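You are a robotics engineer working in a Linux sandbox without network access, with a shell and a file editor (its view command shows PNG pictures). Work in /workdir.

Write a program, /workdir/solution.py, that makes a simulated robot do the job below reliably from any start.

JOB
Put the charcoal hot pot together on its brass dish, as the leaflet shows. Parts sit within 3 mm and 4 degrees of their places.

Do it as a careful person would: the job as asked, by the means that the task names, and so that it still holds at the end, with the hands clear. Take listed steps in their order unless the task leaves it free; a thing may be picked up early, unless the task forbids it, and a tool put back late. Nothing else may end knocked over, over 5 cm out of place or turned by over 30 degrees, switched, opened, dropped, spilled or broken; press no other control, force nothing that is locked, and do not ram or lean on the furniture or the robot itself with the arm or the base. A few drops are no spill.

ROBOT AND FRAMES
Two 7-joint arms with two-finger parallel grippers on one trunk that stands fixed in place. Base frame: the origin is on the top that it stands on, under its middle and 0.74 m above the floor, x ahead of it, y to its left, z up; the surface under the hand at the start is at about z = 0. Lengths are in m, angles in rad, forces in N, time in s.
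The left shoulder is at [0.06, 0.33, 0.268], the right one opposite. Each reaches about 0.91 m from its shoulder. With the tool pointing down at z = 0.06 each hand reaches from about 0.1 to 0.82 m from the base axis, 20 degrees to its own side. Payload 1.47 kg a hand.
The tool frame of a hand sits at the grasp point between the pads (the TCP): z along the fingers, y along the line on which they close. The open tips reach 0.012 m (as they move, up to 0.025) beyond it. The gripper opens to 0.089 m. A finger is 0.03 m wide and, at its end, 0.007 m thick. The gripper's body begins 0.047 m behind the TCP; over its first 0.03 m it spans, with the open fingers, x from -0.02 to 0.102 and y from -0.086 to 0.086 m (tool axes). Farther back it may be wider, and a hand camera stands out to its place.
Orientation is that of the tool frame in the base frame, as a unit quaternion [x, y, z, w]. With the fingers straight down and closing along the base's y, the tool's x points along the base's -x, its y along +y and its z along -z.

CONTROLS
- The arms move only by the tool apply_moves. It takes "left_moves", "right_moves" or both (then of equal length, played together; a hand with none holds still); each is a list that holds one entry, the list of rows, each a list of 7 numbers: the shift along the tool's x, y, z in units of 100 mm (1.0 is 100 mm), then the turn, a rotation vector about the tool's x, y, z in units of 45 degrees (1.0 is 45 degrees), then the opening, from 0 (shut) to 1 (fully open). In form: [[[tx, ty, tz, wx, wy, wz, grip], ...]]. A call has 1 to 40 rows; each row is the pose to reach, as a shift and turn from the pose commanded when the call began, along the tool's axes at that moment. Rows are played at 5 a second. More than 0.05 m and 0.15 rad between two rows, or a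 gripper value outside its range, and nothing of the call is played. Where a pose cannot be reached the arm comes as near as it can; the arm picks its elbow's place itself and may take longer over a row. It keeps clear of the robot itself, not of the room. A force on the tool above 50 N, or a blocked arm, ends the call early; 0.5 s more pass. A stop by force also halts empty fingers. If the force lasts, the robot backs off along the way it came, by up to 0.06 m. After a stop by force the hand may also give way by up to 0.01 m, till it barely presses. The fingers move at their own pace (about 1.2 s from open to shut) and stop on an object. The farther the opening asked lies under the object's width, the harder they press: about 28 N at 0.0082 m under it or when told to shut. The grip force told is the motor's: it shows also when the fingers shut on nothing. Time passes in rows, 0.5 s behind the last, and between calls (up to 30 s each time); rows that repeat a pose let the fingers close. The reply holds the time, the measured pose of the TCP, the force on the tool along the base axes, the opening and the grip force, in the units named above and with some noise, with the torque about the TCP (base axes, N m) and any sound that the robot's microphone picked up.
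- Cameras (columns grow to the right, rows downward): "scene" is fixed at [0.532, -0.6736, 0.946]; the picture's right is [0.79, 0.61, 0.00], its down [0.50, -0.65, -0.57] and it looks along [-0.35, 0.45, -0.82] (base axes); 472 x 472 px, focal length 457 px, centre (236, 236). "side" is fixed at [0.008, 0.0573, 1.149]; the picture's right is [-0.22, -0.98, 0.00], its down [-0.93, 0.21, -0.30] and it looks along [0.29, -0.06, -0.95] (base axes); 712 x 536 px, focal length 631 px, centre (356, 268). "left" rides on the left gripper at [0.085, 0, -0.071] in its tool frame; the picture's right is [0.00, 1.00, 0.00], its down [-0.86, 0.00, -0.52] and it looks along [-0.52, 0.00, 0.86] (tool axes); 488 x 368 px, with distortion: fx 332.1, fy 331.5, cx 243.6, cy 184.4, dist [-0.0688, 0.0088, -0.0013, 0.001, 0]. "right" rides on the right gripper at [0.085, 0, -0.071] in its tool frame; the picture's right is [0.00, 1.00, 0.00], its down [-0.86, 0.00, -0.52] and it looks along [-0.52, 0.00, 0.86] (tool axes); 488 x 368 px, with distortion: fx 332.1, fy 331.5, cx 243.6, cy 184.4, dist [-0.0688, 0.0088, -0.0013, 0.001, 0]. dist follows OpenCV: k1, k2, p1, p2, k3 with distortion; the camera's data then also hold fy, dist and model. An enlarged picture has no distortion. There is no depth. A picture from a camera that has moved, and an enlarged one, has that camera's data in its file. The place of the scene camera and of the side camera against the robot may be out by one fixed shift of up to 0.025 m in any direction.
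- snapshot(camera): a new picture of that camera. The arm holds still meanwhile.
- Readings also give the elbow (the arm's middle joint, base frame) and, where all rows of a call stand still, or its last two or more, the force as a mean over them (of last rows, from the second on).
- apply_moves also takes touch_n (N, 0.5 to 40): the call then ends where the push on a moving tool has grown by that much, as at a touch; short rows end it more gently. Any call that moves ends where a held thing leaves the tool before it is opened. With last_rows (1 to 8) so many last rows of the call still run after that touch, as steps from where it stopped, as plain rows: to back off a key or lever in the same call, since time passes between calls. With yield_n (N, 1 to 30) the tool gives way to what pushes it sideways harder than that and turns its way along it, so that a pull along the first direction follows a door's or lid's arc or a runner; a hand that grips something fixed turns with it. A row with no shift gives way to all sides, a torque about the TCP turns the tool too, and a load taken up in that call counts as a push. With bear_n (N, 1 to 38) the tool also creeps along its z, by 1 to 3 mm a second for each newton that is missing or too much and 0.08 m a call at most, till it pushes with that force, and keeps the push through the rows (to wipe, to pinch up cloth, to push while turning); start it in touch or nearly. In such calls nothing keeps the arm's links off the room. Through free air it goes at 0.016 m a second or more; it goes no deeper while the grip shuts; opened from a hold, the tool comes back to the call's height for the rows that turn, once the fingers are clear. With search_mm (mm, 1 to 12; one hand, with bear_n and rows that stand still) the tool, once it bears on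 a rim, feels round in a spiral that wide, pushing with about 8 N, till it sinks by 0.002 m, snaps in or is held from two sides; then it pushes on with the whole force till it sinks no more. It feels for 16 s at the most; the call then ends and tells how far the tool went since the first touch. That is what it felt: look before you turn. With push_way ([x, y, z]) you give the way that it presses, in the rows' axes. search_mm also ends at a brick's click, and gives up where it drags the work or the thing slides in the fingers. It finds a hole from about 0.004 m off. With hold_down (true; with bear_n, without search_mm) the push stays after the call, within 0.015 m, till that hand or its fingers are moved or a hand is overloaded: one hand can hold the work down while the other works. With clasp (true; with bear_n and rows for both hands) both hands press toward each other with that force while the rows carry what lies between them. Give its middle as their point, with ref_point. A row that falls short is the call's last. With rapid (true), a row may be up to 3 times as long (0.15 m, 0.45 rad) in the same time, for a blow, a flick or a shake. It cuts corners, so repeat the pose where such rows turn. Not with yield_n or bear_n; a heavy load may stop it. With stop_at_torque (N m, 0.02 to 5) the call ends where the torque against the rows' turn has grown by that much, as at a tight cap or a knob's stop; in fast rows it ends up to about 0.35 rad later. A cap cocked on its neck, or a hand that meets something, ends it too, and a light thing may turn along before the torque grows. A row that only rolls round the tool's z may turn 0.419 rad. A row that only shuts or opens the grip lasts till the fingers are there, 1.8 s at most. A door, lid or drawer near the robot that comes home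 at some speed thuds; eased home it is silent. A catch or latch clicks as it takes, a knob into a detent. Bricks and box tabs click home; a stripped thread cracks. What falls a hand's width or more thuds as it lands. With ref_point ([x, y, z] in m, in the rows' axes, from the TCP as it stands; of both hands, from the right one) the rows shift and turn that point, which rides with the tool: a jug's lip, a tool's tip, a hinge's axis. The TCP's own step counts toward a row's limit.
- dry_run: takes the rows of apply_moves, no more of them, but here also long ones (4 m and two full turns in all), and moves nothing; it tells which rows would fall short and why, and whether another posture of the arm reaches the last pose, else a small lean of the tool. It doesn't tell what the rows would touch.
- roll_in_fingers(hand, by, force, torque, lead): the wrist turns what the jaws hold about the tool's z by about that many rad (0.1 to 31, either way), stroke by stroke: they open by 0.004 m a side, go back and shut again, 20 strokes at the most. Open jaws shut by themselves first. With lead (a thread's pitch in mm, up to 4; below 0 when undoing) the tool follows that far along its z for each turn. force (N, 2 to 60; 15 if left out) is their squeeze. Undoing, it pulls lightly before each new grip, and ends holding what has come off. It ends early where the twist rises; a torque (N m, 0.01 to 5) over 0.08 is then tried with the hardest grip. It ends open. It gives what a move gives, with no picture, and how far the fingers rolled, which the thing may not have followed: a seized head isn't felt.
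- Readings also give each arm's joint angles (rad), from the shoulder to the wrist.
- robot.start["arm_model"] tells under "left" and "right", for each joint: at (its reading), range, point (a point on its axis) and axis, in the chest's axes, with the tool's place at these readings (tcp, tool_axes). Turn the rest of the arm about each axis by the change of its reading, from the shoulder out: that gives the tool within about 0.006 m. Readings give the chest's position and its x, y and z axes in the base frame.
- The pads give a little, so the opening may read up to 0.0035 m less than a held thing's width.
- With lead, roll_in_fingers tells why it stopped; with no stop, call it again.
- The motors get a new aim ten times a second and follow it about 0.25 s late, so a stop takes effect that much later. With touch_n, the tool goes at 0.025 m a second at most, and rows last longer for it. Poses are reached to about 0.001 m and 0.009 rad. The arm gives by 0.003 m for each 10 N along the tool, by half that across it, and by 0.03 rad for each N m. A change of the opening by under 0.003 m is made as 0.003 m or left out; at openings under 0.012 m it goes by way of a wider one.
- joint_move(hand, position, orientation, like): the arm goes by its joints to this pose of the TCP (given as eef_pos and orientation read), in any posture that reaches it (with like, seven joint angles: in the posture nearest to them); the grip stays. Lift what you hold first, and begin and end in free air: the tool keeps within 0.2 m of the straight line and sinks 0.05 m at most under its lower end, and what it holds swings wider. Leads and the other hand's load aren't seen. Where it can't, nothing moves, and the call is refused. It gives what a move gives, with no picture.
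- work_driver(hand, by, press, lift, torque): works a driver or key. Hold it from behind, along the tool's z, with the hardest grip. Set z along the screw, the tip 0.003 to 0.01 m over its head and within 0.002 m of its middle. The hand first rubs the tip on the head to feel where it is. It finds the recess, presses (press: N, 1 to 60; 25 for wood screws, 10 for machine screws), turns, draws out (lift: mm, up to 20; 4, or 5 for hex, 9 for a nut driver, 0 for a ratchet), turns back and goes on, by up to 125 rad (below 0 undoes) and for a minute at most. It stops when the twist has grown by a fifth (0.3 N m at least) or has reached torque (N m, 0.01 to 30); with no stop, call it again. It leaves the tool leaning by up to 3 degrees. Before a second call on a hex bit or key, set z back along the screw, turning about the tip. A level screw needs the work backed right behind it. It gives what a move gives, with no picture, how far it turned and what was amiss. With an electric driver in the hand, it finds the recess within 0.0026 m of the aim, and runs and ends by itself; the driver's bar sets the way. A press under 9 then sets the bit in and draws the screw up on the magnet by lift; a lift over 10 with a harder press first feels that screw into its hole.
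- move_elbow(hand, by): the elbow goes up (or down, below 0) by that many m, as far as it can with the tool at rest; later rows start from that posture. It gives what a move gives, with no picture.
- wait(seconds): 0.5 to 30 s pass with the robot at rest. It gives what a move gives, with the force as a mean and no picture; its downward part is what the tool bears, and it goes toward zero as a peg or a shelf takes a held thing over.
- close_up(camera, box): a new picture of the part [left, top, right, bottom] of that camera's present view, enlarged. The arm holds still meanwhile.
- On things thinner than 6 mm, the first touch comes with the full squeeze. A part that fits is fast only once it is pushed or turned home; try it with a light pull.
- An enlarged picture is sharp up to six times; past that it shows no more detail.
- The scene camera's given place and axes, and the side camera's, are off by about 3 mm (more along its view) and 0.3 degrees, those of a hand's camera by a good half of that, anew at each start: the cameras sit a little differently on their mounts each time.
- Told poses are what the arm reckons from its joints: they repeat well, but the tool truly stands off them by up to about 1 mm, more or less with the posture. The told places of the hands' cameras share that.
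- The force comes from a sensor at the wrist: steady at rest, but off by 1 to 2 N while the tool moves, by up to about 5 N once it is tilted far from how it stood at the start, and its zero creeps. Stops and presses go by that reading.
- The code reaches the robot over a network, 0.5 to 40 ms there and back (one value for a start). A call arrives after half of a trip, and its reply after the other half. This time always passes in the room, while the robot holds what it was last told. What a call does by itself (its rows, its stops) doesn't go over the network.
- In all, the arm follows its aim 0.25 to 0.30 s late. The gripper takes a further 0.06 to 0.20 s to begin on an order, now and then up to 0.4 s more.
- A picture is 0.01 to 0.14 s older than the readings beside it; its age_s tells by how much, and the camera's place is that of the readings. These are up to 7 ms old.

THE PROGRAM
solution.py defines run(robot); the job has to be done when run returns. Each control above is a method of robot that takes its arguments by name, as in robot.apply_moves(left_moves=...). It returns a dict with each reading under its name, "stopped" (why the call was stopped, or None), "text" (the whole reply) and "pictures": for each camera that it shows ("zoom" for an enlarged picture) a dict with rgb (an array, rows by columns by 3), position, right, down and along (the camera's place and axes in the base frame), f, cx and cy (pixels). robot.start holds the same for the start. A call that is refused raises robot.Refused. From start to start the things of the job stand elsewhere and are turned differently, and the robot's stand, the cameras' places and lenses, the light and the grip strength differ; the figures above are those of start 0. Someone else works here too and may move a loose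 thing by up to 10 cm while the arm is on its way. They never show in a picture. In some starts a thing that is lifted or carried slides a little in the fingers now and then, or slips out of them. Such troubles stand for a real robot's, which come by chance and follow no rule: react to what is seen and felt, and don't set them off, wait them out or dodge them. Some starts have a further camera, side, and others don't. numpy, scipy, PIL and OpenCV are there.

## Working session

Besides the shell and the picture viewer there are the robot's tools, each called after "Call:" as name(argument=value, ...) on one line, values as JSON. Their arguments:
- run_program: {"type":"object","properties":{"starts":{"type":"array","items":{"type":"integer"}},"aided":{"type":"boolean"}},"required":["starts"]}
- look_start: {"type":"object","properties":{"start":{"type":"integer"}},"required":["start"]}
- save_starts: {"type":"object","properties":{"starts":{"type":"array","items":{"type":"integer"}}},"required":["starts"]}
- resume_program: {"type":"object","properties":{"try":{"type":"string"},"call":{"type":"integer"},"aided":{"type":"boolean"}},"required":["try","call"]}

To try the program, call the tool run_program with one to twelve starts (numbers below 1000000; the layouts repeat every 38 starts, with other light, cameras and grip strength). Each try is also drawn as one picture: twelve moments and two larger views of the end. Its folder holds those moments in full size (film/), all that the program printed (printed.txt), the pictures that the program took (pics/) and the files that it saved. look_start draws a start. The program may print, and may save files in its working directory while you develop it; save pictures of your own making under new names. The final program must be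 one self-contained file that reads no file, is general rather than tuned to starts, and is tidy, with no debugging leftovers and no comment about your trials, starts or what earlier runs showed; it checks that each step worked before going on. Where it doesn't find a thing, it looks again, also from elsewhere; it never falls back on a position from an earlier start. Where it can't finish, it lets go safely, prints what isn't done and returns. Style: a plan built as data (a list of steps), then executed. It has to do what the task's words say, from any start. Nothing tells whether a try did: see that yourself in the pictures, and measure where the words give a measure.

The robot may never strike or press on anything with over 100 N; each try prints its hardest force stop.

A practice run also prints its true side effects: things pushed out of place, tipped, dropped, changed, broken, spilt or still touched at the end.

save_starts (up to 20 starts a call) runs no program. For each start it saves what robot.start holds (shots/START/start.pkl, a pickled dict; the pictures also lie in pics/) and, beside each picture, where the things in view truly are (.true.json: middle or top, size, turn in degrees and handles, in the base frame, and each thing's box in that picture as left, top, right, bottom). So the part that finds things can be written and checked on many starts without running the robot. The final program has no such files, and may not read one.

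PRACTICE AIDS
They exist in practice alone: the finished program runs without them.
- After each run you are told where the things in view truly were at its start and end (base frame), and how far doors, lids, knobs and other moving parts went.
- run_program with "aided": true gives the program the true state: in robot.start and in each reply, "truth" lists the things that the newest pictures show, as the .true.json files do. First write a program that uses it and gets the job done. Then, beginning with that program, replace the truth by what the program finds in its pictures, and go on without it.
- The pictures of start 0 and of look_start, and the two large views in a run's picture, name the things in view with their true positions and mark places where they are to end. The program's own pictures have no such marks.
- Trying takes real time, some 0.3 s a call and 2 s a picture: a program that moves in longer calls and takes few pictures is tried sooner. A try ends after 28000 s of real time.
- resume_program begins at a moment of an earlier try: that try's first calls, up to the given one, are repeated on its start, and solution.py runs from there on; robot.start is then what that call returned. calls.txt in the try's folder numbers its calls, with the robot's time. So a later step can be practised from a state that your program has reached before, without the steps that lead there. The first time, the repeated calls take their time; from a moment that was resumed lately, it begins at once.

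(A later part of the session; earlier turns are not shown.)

```bash
cd /workdir/dev && ls -la && cat mk.sh && cat x_rel.py && wc -l s*.py && cp final_a.py ../solution.py
```

```text
total 2292
drwxr-xr-x 7 agent agent    4096 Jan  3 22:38 .
drwxr-xr-x 7 agent agent    4096 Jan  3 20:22 ..
-rw-r--r-- 1 agent agent    1231 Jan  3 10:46 acc.py
drwxr-xr-x 2 agent agent    4096 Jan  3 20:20 bak010
drwxr-xr-x 2 agent agent    4096 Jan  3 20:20 bak015
drwxr-xr-x 2 agent agent    4096 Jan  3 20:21 bak021
drwxr-xr-x 2 agent agent    4096 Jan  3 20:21 bak027
drwxr-xr-x 2 agent agent    4096 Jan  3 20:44 bak030
-rw-r--r-- 1 agent agent    2595 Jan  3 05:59 base0.py
-rw-r--r-- 1 agent agent    2678 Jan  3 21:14 chk32.py
-rw-r--r-- 1 agent agent    1051 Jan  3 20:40 e1.py
-rw-r--r-- 1 agent agent     872 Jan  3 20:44 e2.py
-rw-r--r-- 1 agent agent    1201 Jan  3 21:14 e3.py
-rw-r--r-- 1 agent agent    1112 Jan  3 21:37 e4.py
-rw-r--r-- 1 agent agent    1269 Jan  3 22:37 e5.py
-rw-r--r-- 1 agent agent     397 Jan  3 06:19 ed.py
-rw-r--r-- 1 agent agent   83955 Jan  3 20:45 final_a.py
-rw-r--r-- 1 agent agent    1353 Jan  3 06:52 hw.py
-rw-r--r-- 1 agent agent    1580 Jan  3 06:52 hw2.py
-rw-r--r-- 1 agent agent     665 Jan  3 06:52 hw3.py
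-rw-r--r-- 1 agent agent    3132 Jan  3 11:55 lib.py
-rw-r--r-- 1 agent agent 1845047 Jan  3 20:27 m.png
-rw-r--r-- 1 agent agent     191 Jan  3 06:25 mk.sh
-rw-r--r-- 1 agent agent     558 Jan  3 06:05 mont.py
-rw-r--r-- 1 agent agent    1122 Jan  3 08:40 mv.py
-rw-r--r-- 1 agent agent      61 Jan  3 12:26 o1.txt
-rw-r--r-- 1 agent agent      57 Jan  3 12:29 o2.txt
-rw-r--r-- 1 agent agent    1686 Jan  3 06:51 rings.py
-rw-r--r-- 1 agent agent     251 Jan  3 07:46 rs.sh
-rw-r--r-- 1 agent agent    2913 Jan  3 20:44 s0_head.py
-rw-r--r-- 1 agent agent   14007 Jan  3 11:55 s1_shapes.py
-rw-r--r-- 1 agent agent     295 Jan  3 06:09 s2_stub.py
-rw-r--r-- 1 agent agent   18493 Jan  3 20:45 s2_vision.py
-rw-r--r-- 1 agent agent   10419 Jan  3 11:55 s3_arm.py
-rw-r--r-- 1 agent agent   38076 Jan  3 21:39 s4_job.py
-rw-r--r-- 1 agent agent    5617 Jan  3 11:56 s9_debug.py
-rw-r--r-- 1 agent agent     366 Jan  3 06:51 sf.py
-rw-r--r-- 1 agent agent    6405 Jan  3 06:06 shapefit.py
-rw-r--r-- 1 agent agent    1323 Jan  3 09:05 st.py
-rw-r--r-- 1 agent agent    2115 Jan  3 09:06 t1.py
-rw-r--r-- 1 agent agent     510 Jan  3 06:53 t2.py
-rw-r--r-- 1 agent agent    1573 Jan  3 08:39 t3.py
-rw-r--r-- 1 agent agent    2591 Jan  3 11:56 t4.py
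-rw-r--r-- 1 agent agent    2714 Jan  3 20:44 t4s.py
-rw-r--r-- 1 agent agent    2704 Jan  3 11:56 t5.py
-rw-r--r-- 1 agent agent    3425 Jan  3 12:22 t6.py
-rw-r--r-- 1 agent agent     846 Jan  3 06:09 t_survey.py
-rw-r--r-- 1 agent agent     906 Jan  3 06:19 test_survey.py
-rw-r--r-- 1 agent agent     255 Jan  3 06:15 v1.py
-rw-r--r-- 1 agent agent     399 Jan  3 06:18 v2.py
-rw-r--r-- 1 agent agent    1339 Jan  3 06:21 v3.py
-rw-r--r-- 1 agent agent     932 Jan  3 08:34 x1.py
-rw-r--r-- 1 agent agent     910 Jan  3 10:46 x10.py
-rw-r--r-- 1 agent agent     596 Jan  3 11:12 x11.py
-rw-r--r-- 1 agent agent    1014 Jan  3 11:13 x12.py
-rw-r--r-- 1 agent agent     450 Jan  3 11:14 x13.py
-rw-r--r-- 1 agent agent     388 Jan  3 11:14 x14.py
-rw-r--r-- 1 agent agent    1235 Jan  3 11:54 x15.py
-rw-r--r-- 1 agent agent     688 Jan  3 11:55 x16.py
-rw-r--r-- 1 agent agent     390 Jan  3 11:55 x17.py
-rw-r--r-- 1 agent agent     729 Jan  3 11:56 x18.py
-rw-r--r-- 1 agent agent    1152 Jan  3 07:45 x2.py
-rw-r--r-- 1 agent agent     161 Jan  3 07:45 x3.py
-rw-r--r-- 1 agent agent    1224 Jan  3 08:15 x4.py
-rw-r--r-- 1 agent agent     955 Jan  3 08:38 x5.py
-rw-r--r-- 1 agent agent     661 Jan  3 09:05 x6.py
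-rw-r--r-- 1 agent agent     885 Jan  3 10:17 x7.py
-rw-r--r-- 1 agent agent    1175 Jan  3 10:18 x8.py
-rw-r--r-- 1 agent agent     424 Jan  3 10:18 x9.py
-rw-r--r-- 1 agent agent    1177 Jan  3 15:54 x_drop.py
-rw-r--r-- 1 agent agent    1995 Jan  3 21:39 x_lid.py
-rw-r--r-- 1 agent agent    1472 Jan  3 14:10 x_mis.py
-rw-r--r-- 1 agent agent    1140 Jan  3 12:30 x_move.py
-rw-r--r-- 1 agent agent    1512 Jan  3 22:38 x_rel.py
-rw-r--r-- 1 agent agent    6040 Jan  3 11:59 x_res.py
-rw-r--r-- 1 agent agent     548 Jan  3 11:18 x_shift.py
-rw-r--r-- 1 agent agent     919 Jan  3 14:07 y1.py
-rw-r--r-- 1 agent agent    1224 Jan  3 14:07 y2.py
-rw-r--r-- 1 agent agent     721 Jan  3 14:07 y3.py
-rw-r--r-- 1 agent agent     764 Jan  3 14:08 y4.py
-rw-r--r-- 1 agent agent     904 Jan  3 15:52 y5.py
-rw-r--r-- 1 agent agent     139 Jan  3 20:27 y6.py
cd /workdir/dev; cat s0_head.py s1_shapes.py s2_vision.py s3_arm.py s4_job.py $@ > ../solution.py; python -c "import ast;ast.parse(open('/workdir/solution.py').read())"; wc -l ../solution.py

_REL=[]
def _rec(kind):
    def f(job,*a):
        body,views=a if kind=='relate' else (None,a[:1])
        if kind=='sight' and len(a)>1: return
        _REL.append(dict(kind=kind,site=job.site.copy(),window=job.window,offsets={p.name:o for p,o in job.offsets.items()},built=[s.name for s in job.built],
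            loose=[(s.name,b.pose) for s,b in {**job.loose,**job.fixtures}.items() if s is not MAST],body=body and (body.shape.name,body.pose),held=any(x.held for x in job.arms),
            views=[(v.n,[(o.shape.name,o.pose) for o in v.fingers[2:]]) for v in views],truth=dict(_S['truth']),call=_S['calls']))
        _p.dump(_REL,open('rel.pkl','wb'))
    return f
_wrap(Job,'relate',before=_rec('relate'));_wrap(Job,'sight',before=_rec('sight'))
def _again(job,shape,n):
    for _ in range(n):
        try:
            job.built.remove(shape);job.loose[shape]=job.seated(shape);job.tried.clear()
            seats=[job.seated(shape).pose@spun(t) for t in around(shape.fold or 12)]
            arm,seat=job.pick(job.locate(shape),PARTS[shape].grips[:1],lambda g:seats)
            job.insert(arm,seat);job.let_go(arm);job.check_fit(shape)
        except Trouble as t:
            _log('EXPT',t)
            with suppress(Trouble): job.clear_hands()
            if not _co(job,Step('re',Job.build_up_to,[shape])): return
print=lambda *a:_log('PRINT',*a)
PARTS[LID]=PARTS[LID]._replace(halts=(70,16,8,1.8))
PARTS[PIPE]=PARTS[PIPE]._replace(halts=(22,16,4))
PARTS[CAP]=PARTS[CAP]._replace(halts=(17,11,1.5))
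  125 s0_head.py
  298 s1_shapes.py
    5 s2_stub.py
  367 s2_vision.py
  204 s3_arm.py
  753 s4_job.py
   81 s9_debug.py
    8 sf.py
   92 shapefit.py
   22 st.py
 1955 total
```

```bash
cd /workdir/dev && sed -n 1,480p s4_job.py
```

```text
# ---------------------------------------------------------------- how the parts are handled

class Grip:
    """Where the pads pinch a part (mm, in its frame), with the tips `depth` beyond that point.

    The tool comes from above and closes along x, unless it is rolled about y (degrees);
    `spin` turns the whole grip about the part's axis.
    """

    def __init__(self, point, depth, width, opening, roll=0, spin=0):
        self.place = spun(spin * DEG) @ frame(np.array(point) * MM, (0, roll * DEG, 0)) @ spun(np.pi / 2)
        self.depth, self.width, self.opening = depth * MM, width * MM, opening * MM

    def options(self, fold):
        """Tool poses in the part's frame, each with how far it is from the plain one."""
        centred = length(self.place[:2, 3]) == 0
        for spin, side, pitch, shallow in itertools.product(
                around(fold or 18), around(1 if centred else 2), np.arange(-90, 91, 15) * DEG, (0, 5 * MM)):
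            back = frame((self.depth - shallow - tip_reach(self.width)) * UP)
            grasp = spun(spin) @ self.place @ pointing_down(0 * UP, side, pitch) @ back
            yield grasp, abs(pitch) + 80 * shallow


# seat: the height of the part's foot over the table; halts: the heights over the seat at which it
# is lined up with its base, and last the one at which it is let go (all in mm); grips: the one to
# fit it with, then those for when it is hemmed in or has toppled.
Part = namedtuple("Part", "base seat halts grips")
PARTS = {
    PAN: Part(DISH, 5, (22, -0.3),
              [Grip((0, 0, 20), 7, 71, 89), Grip((0, 0, 6), 7, 71, 89, roll=180),
               Grip((26, 0, 13), 9, 26, 48, roll=90)]),
    STAND: Part(DISH, 5, (40, 18, -0.3),
                [Grip((47.3, 0, 56), 8, 6, 26), Grip((47.3, 0, 8), 8, 6, 26, roll=180),
                 Grip((40, 0, 31), 9, 62, 84, roll=90)]),
    GRATE: Part(STAND, 45, (32, -0.3),
                [Grip((0, 0, 20), 9, 12, 36), Grip((35, 0, 3), 10, 6, 26, roll=90)]),
    BRIQUETTE: Part(STAND, 51, (34, -0.3),
                    [Grip((0, 0, 30), 10, 41, 64), Grip((0, 0, 26), 8, 47, 68, spin=30),
                     Grip((1, 0, 20), 9, 40, 62, roll=90)]),
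    POT: Part(STAND, 57, (48, 20, -0.3),
              [Grip((0, 0, 107), 12, 61, 86), Grip((43, 0, 2), 7, 6, 26, roll=180)]),
    DIVIDER: Part(POT, 71, (118, 42, -0.3),
                  [Grip((0, 62, 35), 10, 3, 24), Grip((0, 62, 20), 10, 3, 24, roll=180)]),
    LID: Part(POT, 119, (70, 16, 1.8),
              [Grip((58, 0, 35), 7, 17.5, 24), Grip((78, 0, 5), 9, 10, 32, roll=101, spin=90),
               *(Grip((59, 0, 16.5), 9, 59, 76, roll=198, spin=spin) for spin in (30, 90, 150))]),
    PIPE: Part(POT, 165, (22, 1.5),
               [Grip((0, 0, 37), 10, 52, 78), Grip((0, 0, 14), 8, 56, 80, roll=180),
                Grip((14, 0, 26), 9, 52, 74, roll=90)]),
    CAP: Part(PIPE, 210, (17, 1.5),
              [Grip((0, 0, 25), 8, 17.5, 40), Grip((0, 0, 6), 8, 54, 76, roll=180)])}
SEATS = {DISH: 0.0, **{shape: part.seat * MM for shape, part in PARTS.items()}}
EASIEST_FIRST = (POT, LID, STAND, GRATE, CAP, BRIQUETTE, PIPE, PAN, DIVIDER)
UNSEEN = np.diag(np.array([1.5 * MM, 1.5 * MM, 0.7 * MM, 0.002, 0.002, 0.03]) ** 2)
LAST_KNOWN = np.diag(np.array([MM, MM, MM, 0.03, 0.03, 0.03]) ** 2)
BOARDS = 0.012  # the height of the boards that the parts lie on, and a little more
HEADROOM = 0.135  # an empty hand above this height clears any part, wherever it may lie
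SIDE_ROOM = 0.75  # the arms keep within this much to the right of the dish: a wall stands beyond
BERTH = 0.028  # the gap kept to the other arm, and by a watching hand to everything
APPROACH = 0.05  # how far a hand goes straight along its fingers to a part, and back from it
LEAN = 66 * DEG  # the most that a hand leans while it takes or puts a part
TRIES, SEARCHES = 10, 3  # how often a step is tried, and the whole table searched for it


@lru_cache(maxsize=None)
def assembly(shapes):
    """The parts that have been put together, as one shape."""
    solids = [Moved(solid, frame(SEATS[shape] * UP)) for shape in shapes for solid in shape.solids]
    return Shape("hot pot", solids, fold=2 if POT in shapes else 0)


def drawn_back(tool):
    return tool @ frame(-APPROACH * UP)


def resting_poses(shape, grasp, spot):
    """Poses on a spot in which a part that is held like that stands as upright as the hand allows."""
    lean = swing(grasp[:3, 2], -UP)
    for tilt in {max(0.0, length(lean) - share * LEAN) for share in (0.1, 0.5, 0.75, 0.99)}:
        pose = frame(turn=tilt * unit(lean)) @ frame(-shape.middle)
        pose = lifted(pose, -apply(pose, shape.cloud)[:, 2].min())
        yield from (frame(spot, turn * UP) @ pose for turn in around(12))


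class Job:
    """What the robot knows of the table, and the actions that PLAN is made of."""

    def __init__(self, robot):
        self.arms = [Arm(robot, "left"), Arm(robot, "right")]
        self.site = np.eye(4)  # the pose of the dish, turned as the leaflet's parts are
        self.window = 0.0  # the site's yaw, going by the fire stand's window
        self.built = []
        self.offsets = dict.fromkeys(SEATS, 0 * UP)  # how far the fitted parts are off the dish's axis
        self.loose = {}
        self.fixtures = {MAST: Body(MAST, np.eye(4))}
        self.taken = None  # where the held part came from, and the opening it was held with
        self.wall = np.inf  # how far ahead the table ends
        self.search_turns = itertools.cycle([1.2, -1.2, 1.9, -0.6])
        self.tried = []  # grasps of the present part, so that another is chosen after a failure
        self.blocked = []  # tool poses on the way to which the fingers met something

    def seated(self, shape):
        return Body(shape, frame(self.offsets[shape] + SEATS[shape] * UP) @ self.site)

    def stack(self):
        return [self.seated(shape) for shape in self.built]

    def bodies(self, but=None):
        known = [*self.stack(), *self.loose.values(), *self.fixtures.values()]
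        return [body for body in known if body.shape is not but]

    def off_axis(self, points):
        return length(points[..., :2] - self.site[:2, 3])

    def off_walls(self, points):
        return min(self.wall - points[:, 0].max(), points[:, 1].min() - self.site[1, 3] + SIDE_ROOM)

    def has_elbow_room(self, arm, pose):
        """Whether the elbow keeps off the walls: it swings back as the hand nears the arm's foot."""
        _, wrist, _ = arm.posture(pose)
        return self.off_walls(wrist - arm.FOREARM * heading(bearing(wrist - arm.shoulder))[None]) > 0.05

    def arm_for(self, point):
        """The arm on whose side of the site a point lies, unless it lies at the other's foot."""
        aside, nearer = point[1] - self.site[1, 3], self.arms[int(point[1] < 0)]
        if abs(aside) < 0.05 or length((point - nearer.shoulder)[:2]) < 0.28:
            return nearer
        return self.arms[int(aside < 0)]

    def other(self, arm):
        return self.arms[int(arm is self.arms[0])]

    # ------------------------------------------------------------ getting about

    def in_the_open(self, arm, pose):
        """A pose, shifted out from under the pot's rim so that the hand can rise from it."""
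        point = apply(pose, middle_of(arm.held) if arm.held else 0 * UP)
        if POT in self.built and 0.04 < self.off_axis(point) < 0.25 and point[2] < SEATS[LID]:
            column = np.vstack(arm.cloud(pose) + np.arange(0.01, 0.13, 0.005)[:, None, None] * UP)
            for shift in np.arange(0, 0.09, 0.01)[:, None] * heading(bearing(point - self.site[:3, 3])):
                if clearance(column + shift, [self.seated(POT), self.seated(LID)]) > 4 * MM:
                    return frame(shift) @ pose
        return pose

    def course(self, arm, goal):
        """Poses that take a hand, and what it holds, just over everything in its way to a goal."""
        start, end = self.in_the_open(arm, arm.pose), self.in_the_open(arm, goal)
        poses = np.array([start] + arm.way(start, end, 0.025 if arm.held else 0.035))
        clouds, heights = np.array([arm.cloud(pose) for pose in poses]), poses[:, 2, 3]
        tops = np.maximum(skyline(clouds, self.bodies(), 0.03), BOARDS) + 0.022
        rises = (np.maximum(tops, 0 if arm.held else HEADROOM) - clouds[..., 2]).max(1)
        needed = heights + (rises if arm.held else np.maximum(rises, 0))
        needed = (needed - 2.5 * length(poses[:, None, :2, 3] - poses[:, :2, 3])).max(1)
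        needed = np.minimum(np.maximum.accumulate(needed), np.maximum.accumulate(needed[::-1])[::-1])
        poses = [lifted(pose, rise) for pose, rise in zip(poses, needed - heights)]
        return [start, poses[0], *poses, poses[-1], end, goal]

    def make_way(self, arm, poses):
        """Get the other hand away from the poses that this one is going to."""
        other, swept = self.other(arm), np.vstack([arm.cloud(pose) for pose in poses])
        if clearance(swept, other.limbs()) < BERTH:
            self.park(other)
            if clearance(swept, other.limbs()) < BERTH / 3:
                raise OutOfReach(f"the {other.name} hand is in the way")

    def can_travel(self, arm, goal, *onward):
        return arm.can_follow([*self.course(arm, goal)[1::3], goal, *onward])

    def travel(self, arm, goal):
        poses = self.course(arm, goal)
        self.make_way(arm, poses)
        arm.go(*poses, step=0.03 if arm.held else 0.04)
        if not arm.held:
            arm.raise_elbow()

    def overhead(self, arm, aside, pitch):
        """A pose high over the table, so far to the arm's side of the site."""
        return pointing_down((0.42, self.site[1, 3] + arm.side * aside, 0.34), 0, pitch)

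    def park(self, arm):
        """Take a hand that holds nothing out to its own side, open and with its wrist at ease."""
        if arm.held:
            return
        pose = self.overhead(arm, 0.44, 0.3)
        with suppress(OutOfReach):
            if not arm.is_at(pose):
                arm.go(*self.course(arm, pose))
        if arm.is_twisted() or not arm.is_at(pose):
            with suppress(OutOfReach):
                arm.go(lifted(arm.pose, pose[2, 3] - arm.pose[2, 3]))
            arm.unwind(pose)
        arm.raise_elbow()
        arm.grip(FULL_OPENING)

    def overlooks(self, arm, pose, point):
        """Whether the camera would see a point from a tool pose, or have the hot pot in between."""
        ray = np.linspace(point, apply(pose, arm.mount[:3, 3]), 150)
        return self.off_axis(point) < LID.radius or clearance(ray, self.stack()) > 3 * MM

    def has_room(self, arm, pose):
        points, other = arm.cloud(pose, FULL_OPENING), self.other(arm)
        return (points[:, 2].min() > HEADROOM and self.off_walls(points) > BERTH
                and self.has_elbow_room(arm, pose)
                and clearance(points, [*self.bodies(), *other.limbs(), other.column]) > BERTH)

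    def aim(self, arm, target, *sight):
        """Take a hand's camera to a viewpoint that has room for it and a free line of sight."""
        poses = arm.viewpoints(target, *sight)
        for parked in ([arm] if arm.is_twisted() else [], self.arms if poses else []):
            for hand in parked:
                self.park(hand)
            free = (pose for pose in poses if self.has_room(arm, pose) and self.overlooks(arm, pose, target))
            for pose in itertools.islice(free, 0, 40, 4):
                if not is_near(arm.pose, pose, 0.02, 8 * DEG):
                    if not self.can_travel(arm, pose):
                        continue
                    self.travel(arm, pose)
                arm.grip(FULL_OPENING)
                return
        raise OutOfReach(f"the {arm.name} hand has no place to look from")

    def stand_by(self, arm):
        """Take a hand to its own side, from where it watches the top of the hot pot."""
        top = max(SEATS[shape] + shape.height for shape in self.built)
        self.aim(arm, apply(self.site, 0.8 * top * UP), arm.side * 75 * DEG, 58 * DEG, 0.4)

    # ------------------------------------------------------------ finding things

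    def scan(self, pitch=0.3, near=0.04, far=0.62, wide=0.62):
        """Sweep both cameras over the table on either side of the site."""
        views = []
        for arm in self.arms:
            self.park(self.other(arm))
            for aside in (0.1, 0.27, 0.44):
                with suppress(OutOfReach):
                    self.travel(arm, self.overhead(arm, aside, pitch))
                views.append(arm.look())
        return Sweep(views, (near, self.site[1, 3] - wide), (far, self.site[1, 3] + wide))

    def pictures(self, arm, sights, points):
        """Pictures from those of the viewpoints that the hand can get to."""
        if self.built:
            self.stand_by(self.other(arm))
        views = []
        for sight in sights:
            with suppress(OutOfReach):
                self.aim(arm, *sight)
                views.append(arm.look(points))
        return views

    def look_at(self, arm, point, distance, points=None, turn=0.0):
        """Two pictures of a place, taken side by side."""
        out = point - arm.shoulder
        slant = np.interp(length(out[:2]), (0.15, 0.45), (0.6, 0.2)) + 0.2 * abs(turn)
        azimuth = bearing(out) + arm.side * turn
        sights = [(point, azimuth, slant, distance, aside * distance) for aside in (-0.25, 0.25)]
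        return self.pictures(arm, sights, points)

    def look_round(self, arm, body):
        """Pictures of a body from three sides."""
        middle = middle_of(body)
        ahead = bearing(middle - arm.shoulder)
        sights = [(middle, ahead + arm.side * turn, 0.6, 0.3) for turn in (-1.9, 0, 1.9)]
        return self.pictures(arm, sights, cloud_of(body))

    def look_closely(self, body, turn=0.0):
        middle = middle_of(body)
        return self.look_at(self.arm_for(middle), middle, 0.25 + 0.7 * body.shape.height,
                            middle + 1.2 * (cloud_of(body) - middle), turn)

    def inspect(self, guesses, others):
        """Look closely at a place, in doubt from two sides; gives the guess that is borne out, if any."""
        views = self.look_closely(guesses[0])
        fits = ranked(best_fit(guess, views, others) for guess in guesses)
        fits.append(best_fit(turned_over(fits[0][1]), views, others))
        _, body = ranked((score + 0.03 * body.pose[2, 2], body) for score, body in fits)[0]
        score, body = best_of([body, best_turn(body, views, others)], views, others)
        if CONVINCING <= score < CERTAIN:
            further = showing(body, self.look_closely(body, next(self.search_turns)), others)
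            if further:
                score = (score + best_fit(body, further, others)[0]) / 2
        return body if score >= CONVINCING and showing(body, views, others) else None

    def confirm(self, found, others):
        """Inspect the likeliest places of a search until one is borne out."""
        guesses = [body for _, body in ranked((score - 0.15 * (tilt_of(body.pose) > 0.5), body)
                                              for score, body in found if score > 0.25)]
        for _ in range(4):
            here = [length(middle_of(body) - middle_of(guesses[0])) < 0.03 for body in guesses]
            body = self.inspect(list(itertools.compress(guesses, here))[:5], others) if guesses else None
            if body:
                return body
            guesses = [body for body, near in zip(guesses, here) if not near]
        return None

    def sweeps(self, point):
        """Ever wider searches: twice about a point, over the table's middle, its back and its front."""
        if point is not None:
            arm, point = self.arm_for(point), point * (1, 1, 0.5)
            for turn in (0, next(self.search_turns)):
                yield Sweep(self.look_at(arm, point, 0.38, turn=turn), point[:2] - 0.18, point[:2] + 0.18)
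        yield self.scan()
        yield self.scan(0.85, 0.4, 0.8, 0.75)
        yield self.scan(0.0, -0.1, 0.45, 0.75)

    def locate(self, shape):
        """The pose of a loose part: where it was last seen, or else wherever it has got to."""
        last, others = self.loose.get(shape), self.bodies(but=shape)
        body = last and self.inspect([last], others)
        for sweep in () if body else self.sweeps(last and middle_of(last)):
            on_things = sweep.search(shape, others, np.arange(5 * MM, SEATS[shape] + 0.04, 0.02))
            for other in others:
                sweep.erase(other)
            body = self.confirm(on_things + sweep.search(shape, others), others)
            if body:
                break
        if not body:
            raise NotFound(f"the {shape.name} is nowhere to be seen")
        if shape is BRIQUETTE and body.pose[2, 2] < 0:
            body = turned_over(body)
        self.loose[shape] = body
        return body

    def find_site(self):
        """Search for the dish, with whatever stands on it."""
        whole = assembly(tuple(self.built) or (DISH,))
        others = [*self.loose.values(), *self.fixtures.values()]
        for sweep in self.sweeps(apply(self.site, whole.middle) if self.built else None):
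            body = self.confirm(sweep.find(whole, [], UPRIGHT, (0.0,)), others)
            if body:
                turn = wrap(yaw_of(body.pose) - yaw_of(self.site), np.pi) if whole.fold else 0.0
                self.site = frame(body.pose[:3, 3] * (1, 1, 0), (yaw_of(self.site) + turn) * UP)
                self.window += turn
                self.built = self.built or [DISH]
                if STAND in self.built and not whole.fold:
                    self.find_window()
                return
        raise NotFound("the brass dish is nowhere to be seen")

    def find_window(self):
        """Turn the site as the fire stand is turned: the leaflet lines the other parts up with it."""
        stand = self.seated(STAND)
        views = self.look_round(self.arm_for(middle_of(stand)), stand) + self.side_views()
        self.window = window_bearing(stand, views) + np.pi / 2
        self.site = frame(self.site[:3, 3], self.window * UP)

    def calibrate(self):
        """Find how far each camera sits off its told place: all its views must show one dish."""
        for arm in self.arms:
            views = self.look_round(arm, self.seated(DISH))
            matrix, places = 0.1 * np.eye(3, 5), np.zeros(3)
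            for view in views:
                score, dish = best_fit(self.seated(DISH), [view])
                if score >= CONVINCING:
                    matrix = np.vstack([matrix, np.c_[-view.camera[:3, :3], np.eye(3, 2)]])
                    places = np.r_[places, middle_of(dish) - DISH.middle]
            solution = np.linalg.lstsq(matrix, places, rcond=None)[0]
            if len(places) < 9 or np.abs(matrix @ solution - places).max() > 3 * MM:
                self.find_site()
                raise Trouble("the views of the dish do not agree")
            arm.camera_error += solution[:3]
            self.site[:2, 3] = solution[3:]

    def survey(self):
        """Note roughly where the leaflet stands and where each loose part lies."""
        sweep = self.scan()
        behind_dish = self.site[:3, 3] + np.mgrid[0.08:0.34:0.02, -0.2:0.21:0.02, 0:1].reshape(3, -1).T
        score, leaflet = find_leaflet(sweep.views, behind_dish)
        if score >= CONVINCING:
            self.fixtures[LEAFLET], self.wall = leaflet, cloud_of(leaflet)[:, 0].max() + 0.01
        for body in self.bodies():
            sweep.erase(body)
        for shape in EASIEST_FIRST:
            found = [] if shape in self.loose else sweep.find(shape, self.bodies(), UPRIGHT)
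            if found and found[0][0] > 0.5:
                self.loose[shape] = found[0][1]
                sweep.erase(self.loose[shape])
        for shape in [shape for shape in EASIEST_FIRST if shape not in self.loose]:
            others = self.bodies()
            self.loose[shape] = self.confirm(sweep.search(shape, others), others) or self.locate(shape)

    def sight(self, view, body=None):
        """The site as a view shows it, going by a wide part other than the body; None if it is not there."""
        for shape in (LID, POT, DISH):
            if shape in self.built and not (body and SEATS[body.shape] <= SEATS[shape]):
                blockers = self.bodies(but=shape) + ([body] if body else [])
                score, seen = best_fit(self.seated(shape), [view], blockers, LEVEL)
                if score >= CONVINCING:
                    yaw = yaw_of(seen.pose) if shape.fold else self.window
                    return frame(seen.pose[:3, 3] * (1, 1, 0) - self.offsets[shape], yaw * UP)
        return None

    def close_look(self, arm, *bodies):
        """A picture of the hot pot and of the bodies over it."""
        return arm.look(np.vstack([cloud_of(body) for body in [*self.stack(), *bodies]]))

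    def side_views(self, *bodies):
        """Pictures of the hot pot from the left and from the right."""
        for arm in self.arms:
            self.stand_by(arm)
        return [self.close_look(arm, *bodies) for arm in self.arms]

    def check_site(self):
        """Make sure that the dish is where it was."""
        for arm in self.arms:
            self.stand_by(arm)
            site = self.sight(self.close_look(arm))
            if site is not None:
                self.site = site
                return
        self.find_site()

    def relate(self, body, views):
        """Where a part is, measured in each view against its base so that camera errors cancel.

        Gives None if the part does not show there, or if it is held and its base does not show.
        """
        base, others = PARTS[body.shape].base, self.bodies(but=body.shape)
        firmness, pull, sites = np.zeros((6, 6)), np.zeros(6), []
        for view in views:
            score, seen = best_fit(body, [view], others)
            if score < CONVINCING:
                firmness += inverse(LAST_KNOWN)
                continue
            step, spread = step_between(body, seen), doubt(seen, view, others, FREE)
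            site = self.sight(view, seen)
            if site is None:
                spread += UNSEEN
            else:
                sites.append(site)
                blockers = [seen, *self.bodies(but=base)]
                below = Body(base, frame(self.offsets[base] + SEATS[base] * UP) @ site)
                below = fit(below, [view], blockers, 1.5 * MM, SNUG)
                step -= step_between(self.seated(base), below)
                spread += doubt(below, view, blockers, SNUG)
            firmness += inverse(spread)
            pull += inverse(spread) @ step
        if not pull.any() or not sites and any(arm.held for arm in self.arms):
            return None
        on_site = inverse(self.site) @ nudged(body, np.linalg.solve(firmness, pull)).pose
        self.site = mean_pose(sites or [self.site])
        return Body(body.shape, self.site @ on_site)

    # ------------------------------------------------------------ handling things

    def crowding(self, arm, tool, opening, bodies, floor=0.0):
        """How tight the hand's way to a pose is: 0 with room to spare, infinite in collision."""
        points = arm.cloud(tool, opening)
        points = np.vstack([points - share * APPROACH * tool[:3, 2] for share in (0, 0.5, 1)])
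        room = min(clearance(points, [*bodies, self.other(arm).column], 0.02), self.off_walls(points))
        height = points[:, 2].min()
        if room < MM or height < floor + 4 * MM or not self.has_elbow_room(arm, tool):
            return np.inf
        return (1 - room / 0.02) ** 2 + 100 * max(0, BOARDS - height)

    def choose_grasp(self, arm, body, grips, goals):
        """The easiest grip, grasp and goal pose for a body; `goals` lists the poses for a grasp."""
        others, options = self.bodies(but=body.shape), []
        floor = np.clip(cloud_of(body)[:, 2].min(), 0, BOARDS - 4 * MM)
        for grip in grips:
            for grasp, oddness in grip.options(body.shape.fold):
                tool = body.pose @ grasp
                lean = tilt_of(tool @ FLIP)
                cost = arm.strain(tool) + 0.8 * oddness + 0.6 * lean + 0.3 * sum(
                    length(turn_of(inverse(tool) @ earlier)) < 0.5 for earlier in self.tried)
                blocked = any(is_near(tool, pose, 0.01, 0.2) for pose in self.blocked)
                if lean < LEAN and cost < np.inf and not blocked:
                    options.append((cost, grip, grasp))
        choices = []
        for cost, grip, grasp in sorted(options, key=lambda option: option[0]):
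            if len(choices) >= 12 and cost > -choices[11][0]:
                break
            tool = body.pose @ grasp
            if clearance(cloud_of(body), arm.limbs(tool, grip.opening), MM) < 0.3 * MM:
                continue
            cost += self.crowding(arm, tool, grip.opening, others, floor)
            if cost < np.inf:
                cost += not self.overlooks(arm, drawn_back(tool), middle_of(body))
                ends = ranked((-arm.strain(goal @ grasp) - 6 * tilt_of(goal), goal)
                              for goal in goals(grasp) if tilt_of(goal @ grasp @ FLIP) < LEAN)
```

```bash
cd /workdir/dev && sed -n 480,760p s4_job.py
```

```text
                              for goal in goals(grasp) if tilt_of(goal @ grasp @ FLIP) < LEAN)
                rated = ((ease - cost - self.crowding(arm, goal @ grasp, grip.width + 7 * MM, others),
                          grip, grasp, goal) for ease, goal in ends if ease > -np.inf)
                free = (choice for choice in rated if choice[0] > -np.inf)
                choices = ranked([*choices, *itertools.islice(free, 6)])
        for _, grip, grasp, goal in choices[:24]:
            tool = body.pose @ grasp
            if self.can_travel(arm, drawn_back(tool), tool, lifted(tool, 0.06),
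                               lifted(goal @ grasp, 0.06), goal @ grasp):
                return grip, grasp, goal
            self.tried.append(tool)
        return None

    def pick(self, body, grips, goals):
        """Take a part up; gives the arm that holds it and the goal pose that suits its grasp."""
        shape, others, nearer = body.shape, self.bodies(but=body.shape), self.arm_for(middle_of(body))
        for arm, step_aside in itertools.product((nearer, self.other(nearer)), (self.stand_by, self.park)):
            step_aside(self.other(arm))
            choice = self.choose_grasp(arm, body, grips, goals)
            if choice:
                break
        else:
            raise NoGrasp(f"neither hand has a way to take the {shape.name} as it lies")
        grip, grasp, goal = choice
        self.tried.append(body.pose @ grasp)
        self.make_way(arm, [body.pose @ grasp])
        arm.grip(grip.opening)
        self.travel(arm, drawn_back(body.pose @ grasp))
        score, body = best_fit(body, [arm.look(cloud_of(body))], others, LEVEL)
        if score < CONVINCING:
            raise Trouble(f"the {shape.name} has moved")
        arm.feel(body.pose @ grasp, 6, 5 * MM)
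        if length((inverse(arm.pose) @ body.pose @ grasp)[:3, 3]) > 5 * MM:
            self.blocked.append(body.pose @ grasp)
            raise Trouble(f"the fingers met something on their way to the {shape.name}")
        arm.grip(0)
        if abs(arm.opening - grip.width) > min(5 * MM, 0.7 * grip.width):
            raise Trouble(f"the fingers missed the {shape.name}")
        arm.note_load(body)
        self.taken = body.pose, arm.opening
        del self.loose[shape]
        arm.go(lifted(arm.pose, 0.025), step=0.01)
        score, body = best_fit(arm.load(), [arm.look(cloud_of(arm.load()))], others)
        if score >= CONVINCING:
            arm.note_load(body)
        return arm, goal

    def over_seat(self, body, height):
        """The pose above a part's seat that is nearest to how the part is turned.

        It lies halfway between the axes of the part's base and of the dish, lest errors add up.
        """
        turn, fold = yaw_of(body.pose) - yaw_of(self.site), body.shape.fold
        if fold:
            turn -= wrap(turn, 2 * np.pi / fold)
        offset = self.offsets[PARTS[body.shape].base] / 2
        return frame(offset + (SEATS[body.shape] + height) * UP) @ self.site @ spun(turn)

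    def sits(self, body, shift=2.3 * MM, turn=2.5 * DEG):
        return is_near(self.over_seat(body, 0), body.pose, shift, turn)

    def still_holds(self, arm):
        width = self.taken[1]
        return abs(arm.opening - width) < min(8 * MM, 0.6 * width)

    def line_up(self, arm, height):
        """Bring the held part level and square over its seat, with the other hand watching."""
        self.stand_by(self.other(arm))
        for _ in range(4):
            if not self.still_holds(arm):
                raise Trouble(f"the {arm.held.shape.name} has slipped from the fingers")
            side, own = (self.close_look(hand, arm.load()) for hand in (self.other(arm), arm))
            side.fingers += arm.limbs()
            body = self.relate(arm.load(), [side, own])
            if not body:
                raise Trouble(f"the {arm.held.shape.name} is not over its seat")
            arm.note_load(body)
            arm.go(arm.placing(self.over_seat(body, height)), step=0.01)
            if length(cloud_of(body) - cloud_of(arm.load())).max() < 4 * MM:
                return
        raise Trouble(f"the {body.shape.name} does not keep still in the fingers")

    def insert(self, arm, seat):
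        """Carry the held part over its seat and lower it, from halt to halt, until it rests there."""
        shape = arm.held.shape
        halts = np.array(PARTS[shape].halts) * MM
        self.travel(arm, arm.placing(lifted(seat, halts[0])))
        for halt, below in zip(halts, halts[1:]):
            for aside in [0 * UP] + [MM * heading(angle) for angle in around(3)]:
                self.line_up(arm, halt)
                start, goal = arm.pose, frame(aside) @ arm.placing(self.over_seat(arm.load(), below))
                arm.feel(goal, 4, 2 * MM if below == halts[-1] else 5 * MM)
                if arm.pose[2, 3] - goal[2, 3] < 2.7 * MM:
                    break
                arm.go(start, step=0.01)
            else:
                raise Trouble(f"the {shape.name} does not go down")

    def let_go(self, arm):
        """Open the fingers a little and draw the hand back."""
        if arm.held:
            self.loose[arm.held.shape], arm.held = arm.load(), None
        if arm.asked_opening == 0:
            arm.grip(max(arm.opening + 7 * MM, 14 * MM))
        with suppress(OutOfReach):
            arm.feel(drawn_back(arm.pose), 8, 5 * MM)

    def free_spot(self, arm, shape):
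        """A bare, even place on the arm's side of the dish where a part can be stood."""
        middle = self.site[:3, 3] + (-0.04, 0.27 * arm.side, 0)
        sweep = Sweep(self.look_at(arm, middle, 0.38), middle[:2] - 0.12, middle[:2] + 0.12)
        disc = np.vstack([ring(r, 5 * MM)[:, :3] for r in np.arange(0.005, shape.radius + 0.02, 0.004)])
        clutter = sum(np.hypot(*sweep.under(point)[:2]) for point in disc) / len(disc)
        taken = np.vstack([cloud_of(body)[::3, :2] for body in self.bodies(but=shape) + [self.seated(POT)]])
        spots = []
        for row, column in itertools.product(range(0, len(clutter), 3), repeat=2):
            spot = middle + (column * sweep.CELL - 0.12, row * sweep.CELL - 0.12, 0)
            room = length(taken - spot[:2]).min() - shape.radius
            strain = arm.strain(pointing_down(spot + 0.05 * UP, bearing(spot - arm.shoulder)))
            spots.append((20 * min(room, 0.06) - 10 * clutter[row, column] - strain, spot))
        return ranked(spots)[0][1]

    def set_down(self, arm, pose):
        """Stand the held part at a pose on the table or a board."""
        goal = arm.placing(pose)
        self.make_way(arm, [goal])
        self.travel(arm, lifted(goal, 0.03))
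        arm.feel(lifted(goal, -0.015), 6, 3 * MM)
        self.let_go(arm)

    def set_aside(self, shape):
        """Take a part to a free spot, and leave it there as upright as one grasp allows."""
        spot = self.free_spot(self.arm_for(middle_of(self.loose[shape])), shape)
        self.set_down(*self.pick(self.locate(shape), PARTS[shape].grips,
                                 lambda grasp: resting_poses(shape, grasp, spot)))

    def make_room(self):
        """Stand parts further off if they lie where the hot pot will be."""
        for shape in list(PARTS)[1:]:
            room = 0.1 if SEATS[shape] > SEATS[POT] else 0.06
            if self.off_axis(cloud_of(self.loose[shape])).min() < room:
                self.set_aside(shape)

    def fit_part(self, shape):
        """Fetch a part and put it on its seat."""
        self.check_site()
        body = self.locate(shape)
        if self.tried and self.built[-1] is not DISH and self.off_axis(cloud_of(body)).min() > LID.radius:
            self.review(self.built[-1], self.side_views())
        if not self.sits(body, 1.5 * MM, 2 * DEG):
            seats = [self.seated(shape).pose @ spun(turn) for turn in around(shape.fold or 12)]
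            try:
                arm, seat = self.pick(body, PARTS[shape].grips[:1], lambda grasp: seats)
            except NoGrasp:
                self.set_aside(shape)
                raise
            self.insert(arm, seat)
            self.let_go(arm)
        self.check_fit(shape)
        self.tried.clear()

    def check_fit(self, shape):
        """Check from both sides that a part sits in its place, and the lid and pot under it in theirs."""
        views = self.side_views(self.loose[shape])
        body = self.relate(self.loose[shape], views)
        if not body:
            raise Trouble(f"the {shape.name} does not show on its seat")
        in_place = self.sits(body)
        del self.loose[shape]
        self.built.append(shape)
        self.note_offset(body)
        if LID in self.built[:-1]:
            self.review(LID, views)
        if abs(wrap(yaw_of(self.site) - self.window, np.pi)) > 2.5 * DEG:
            self.go_back_to(POT)
        if not in_place:
            self.go_back_to(shape)

    def review(self, shape, views):
        """Check that a fitted part has not been jolted off its seat."""
        body = self.relate(self.seated(shape), views)
        if not (body and self.sits(body, 2.8 * MM, 3 * DEG)):
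            self.go_back_to(shape)
        self.note_offset(body)

    def note_offset(self, body):
        self.offsets[body.shape] = (body.pose - self.site)[:3, 3] * (1, 1, 0)

    def go_back_to(self, shape):
        """Take off what stands on a part that has to be fitted again."""
        while shape in self.built:
            top = self.built.pop()
            self.loose[top] = self.seated(top)
            if top is not shape:
                self.set_aside(top)
        raise Trouble(f"the {shape.name} does not sit in its place")

    def build_up_to(self, shape):
        """Fit a part, after any earlier one that had to come off again."""
        while shape not in self.built:
            self.fit_part(next(part for part in PARTS if part not in self.built))

    def clear_hands(self):
        """Put back what a hand still holds, and take both hands out to their sides."""
        for arm in self.arms:
            if arm.held:
                arm.grip(0)
                if self.still_holds(arm):
                    self.set_down(arm, self.taken[0])
                    continue
                body = arm.load()
                floor = SEATS[body.shape] if self.off_axis(body.pose[:3, 3]) < 0.015 else BOARDS
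                arm.note_load(Body(body.shape, lifted(body.pose, floor - body.pose[2, 3])))
            if arm.asked_opening < FULL_OPENING:
                self.let_go(arm)
        for arm in sorted(self.arms, key=lambda arm: arm.side * (arm.pose[1, 3] - self.site[1, 3])):
            self.park(arm)

    def give_up(self):
        """Leave nothing in the hands: what cannot be put back is lowered onto what is under it."""
        for _ in range(2):
            with suppress(Trouble):
                self.clear_hands()
            for arm in [arm for arm in self.arms if arm.held]:
                with suppress(Trouble):
                    arm.feel(lifted(arm.pose, -cloud_of(arm.load())[:, 2].min()), 6, 3 * MM)
                    self.let_go(arm)


# ---------------------------------------------------------------- the plan

Step = namedtuple("Step", "title action arguments", defaults=[()])
PLAN = [
    Step("find the brass dish", Job.find_site),
    Step("calibrate the hand cameras", Job.calibrate),
    Step("find the parts", Job.survey),
    Step("make room round the dish", Job.make_room),
    Step("fit the ash pan", Job.build_up_to, [PAN]),
    Step("fit the fire stand", Job.build_up_to, [STAND]),
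    Step("find the fire stand's window", Job.find_window),
    Step("fit the iron grate", Job.build_up_to, [GRATE]),
    Step("fit the charcoal briquette", Job.build_up_to, [BRIQUETTE]),
    Step("fit the copper pot", Job.build_up_to, [POT]),
    Step("fit the broth divider", Job.build_up_to, [DIVIDER]),
    Step("fit the ring lid", Job.build_up_to, [LID]),
    Step("fit the chimney pipe", Job.build_up_to, [PIPE]),
    Step("fit the damper cap", Job.build_up_to, [CAP]),
    Step("take the hands clear", Job.clear_hands)]


def carry_out(job, step):
    """Do one step, and again with clear hands after trouble; tells whether it got done."""
    job.tried.clear()
    troubles = []
    while len(troubles) < TRIES and troubles.count(NotFound) < SEARCHES:
        try:
            if troubles:
                job.clear_hands()
            step.action(job, *step.arguments)
            return True
        except Trouble as trouble:
            print(f"{step.title}: {trouble}")
            troubles.append(type(trouble))
    return False


def run(robot):
    job = Job(robot)
    for number, step in enumerate(PLAN):
        if not carry_out(job, step):
            job.give_up()
            print("Not done:", "; ".join(left.title for left in PLAN[number:]))
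            return
    print("The hot pot is put together.")
```

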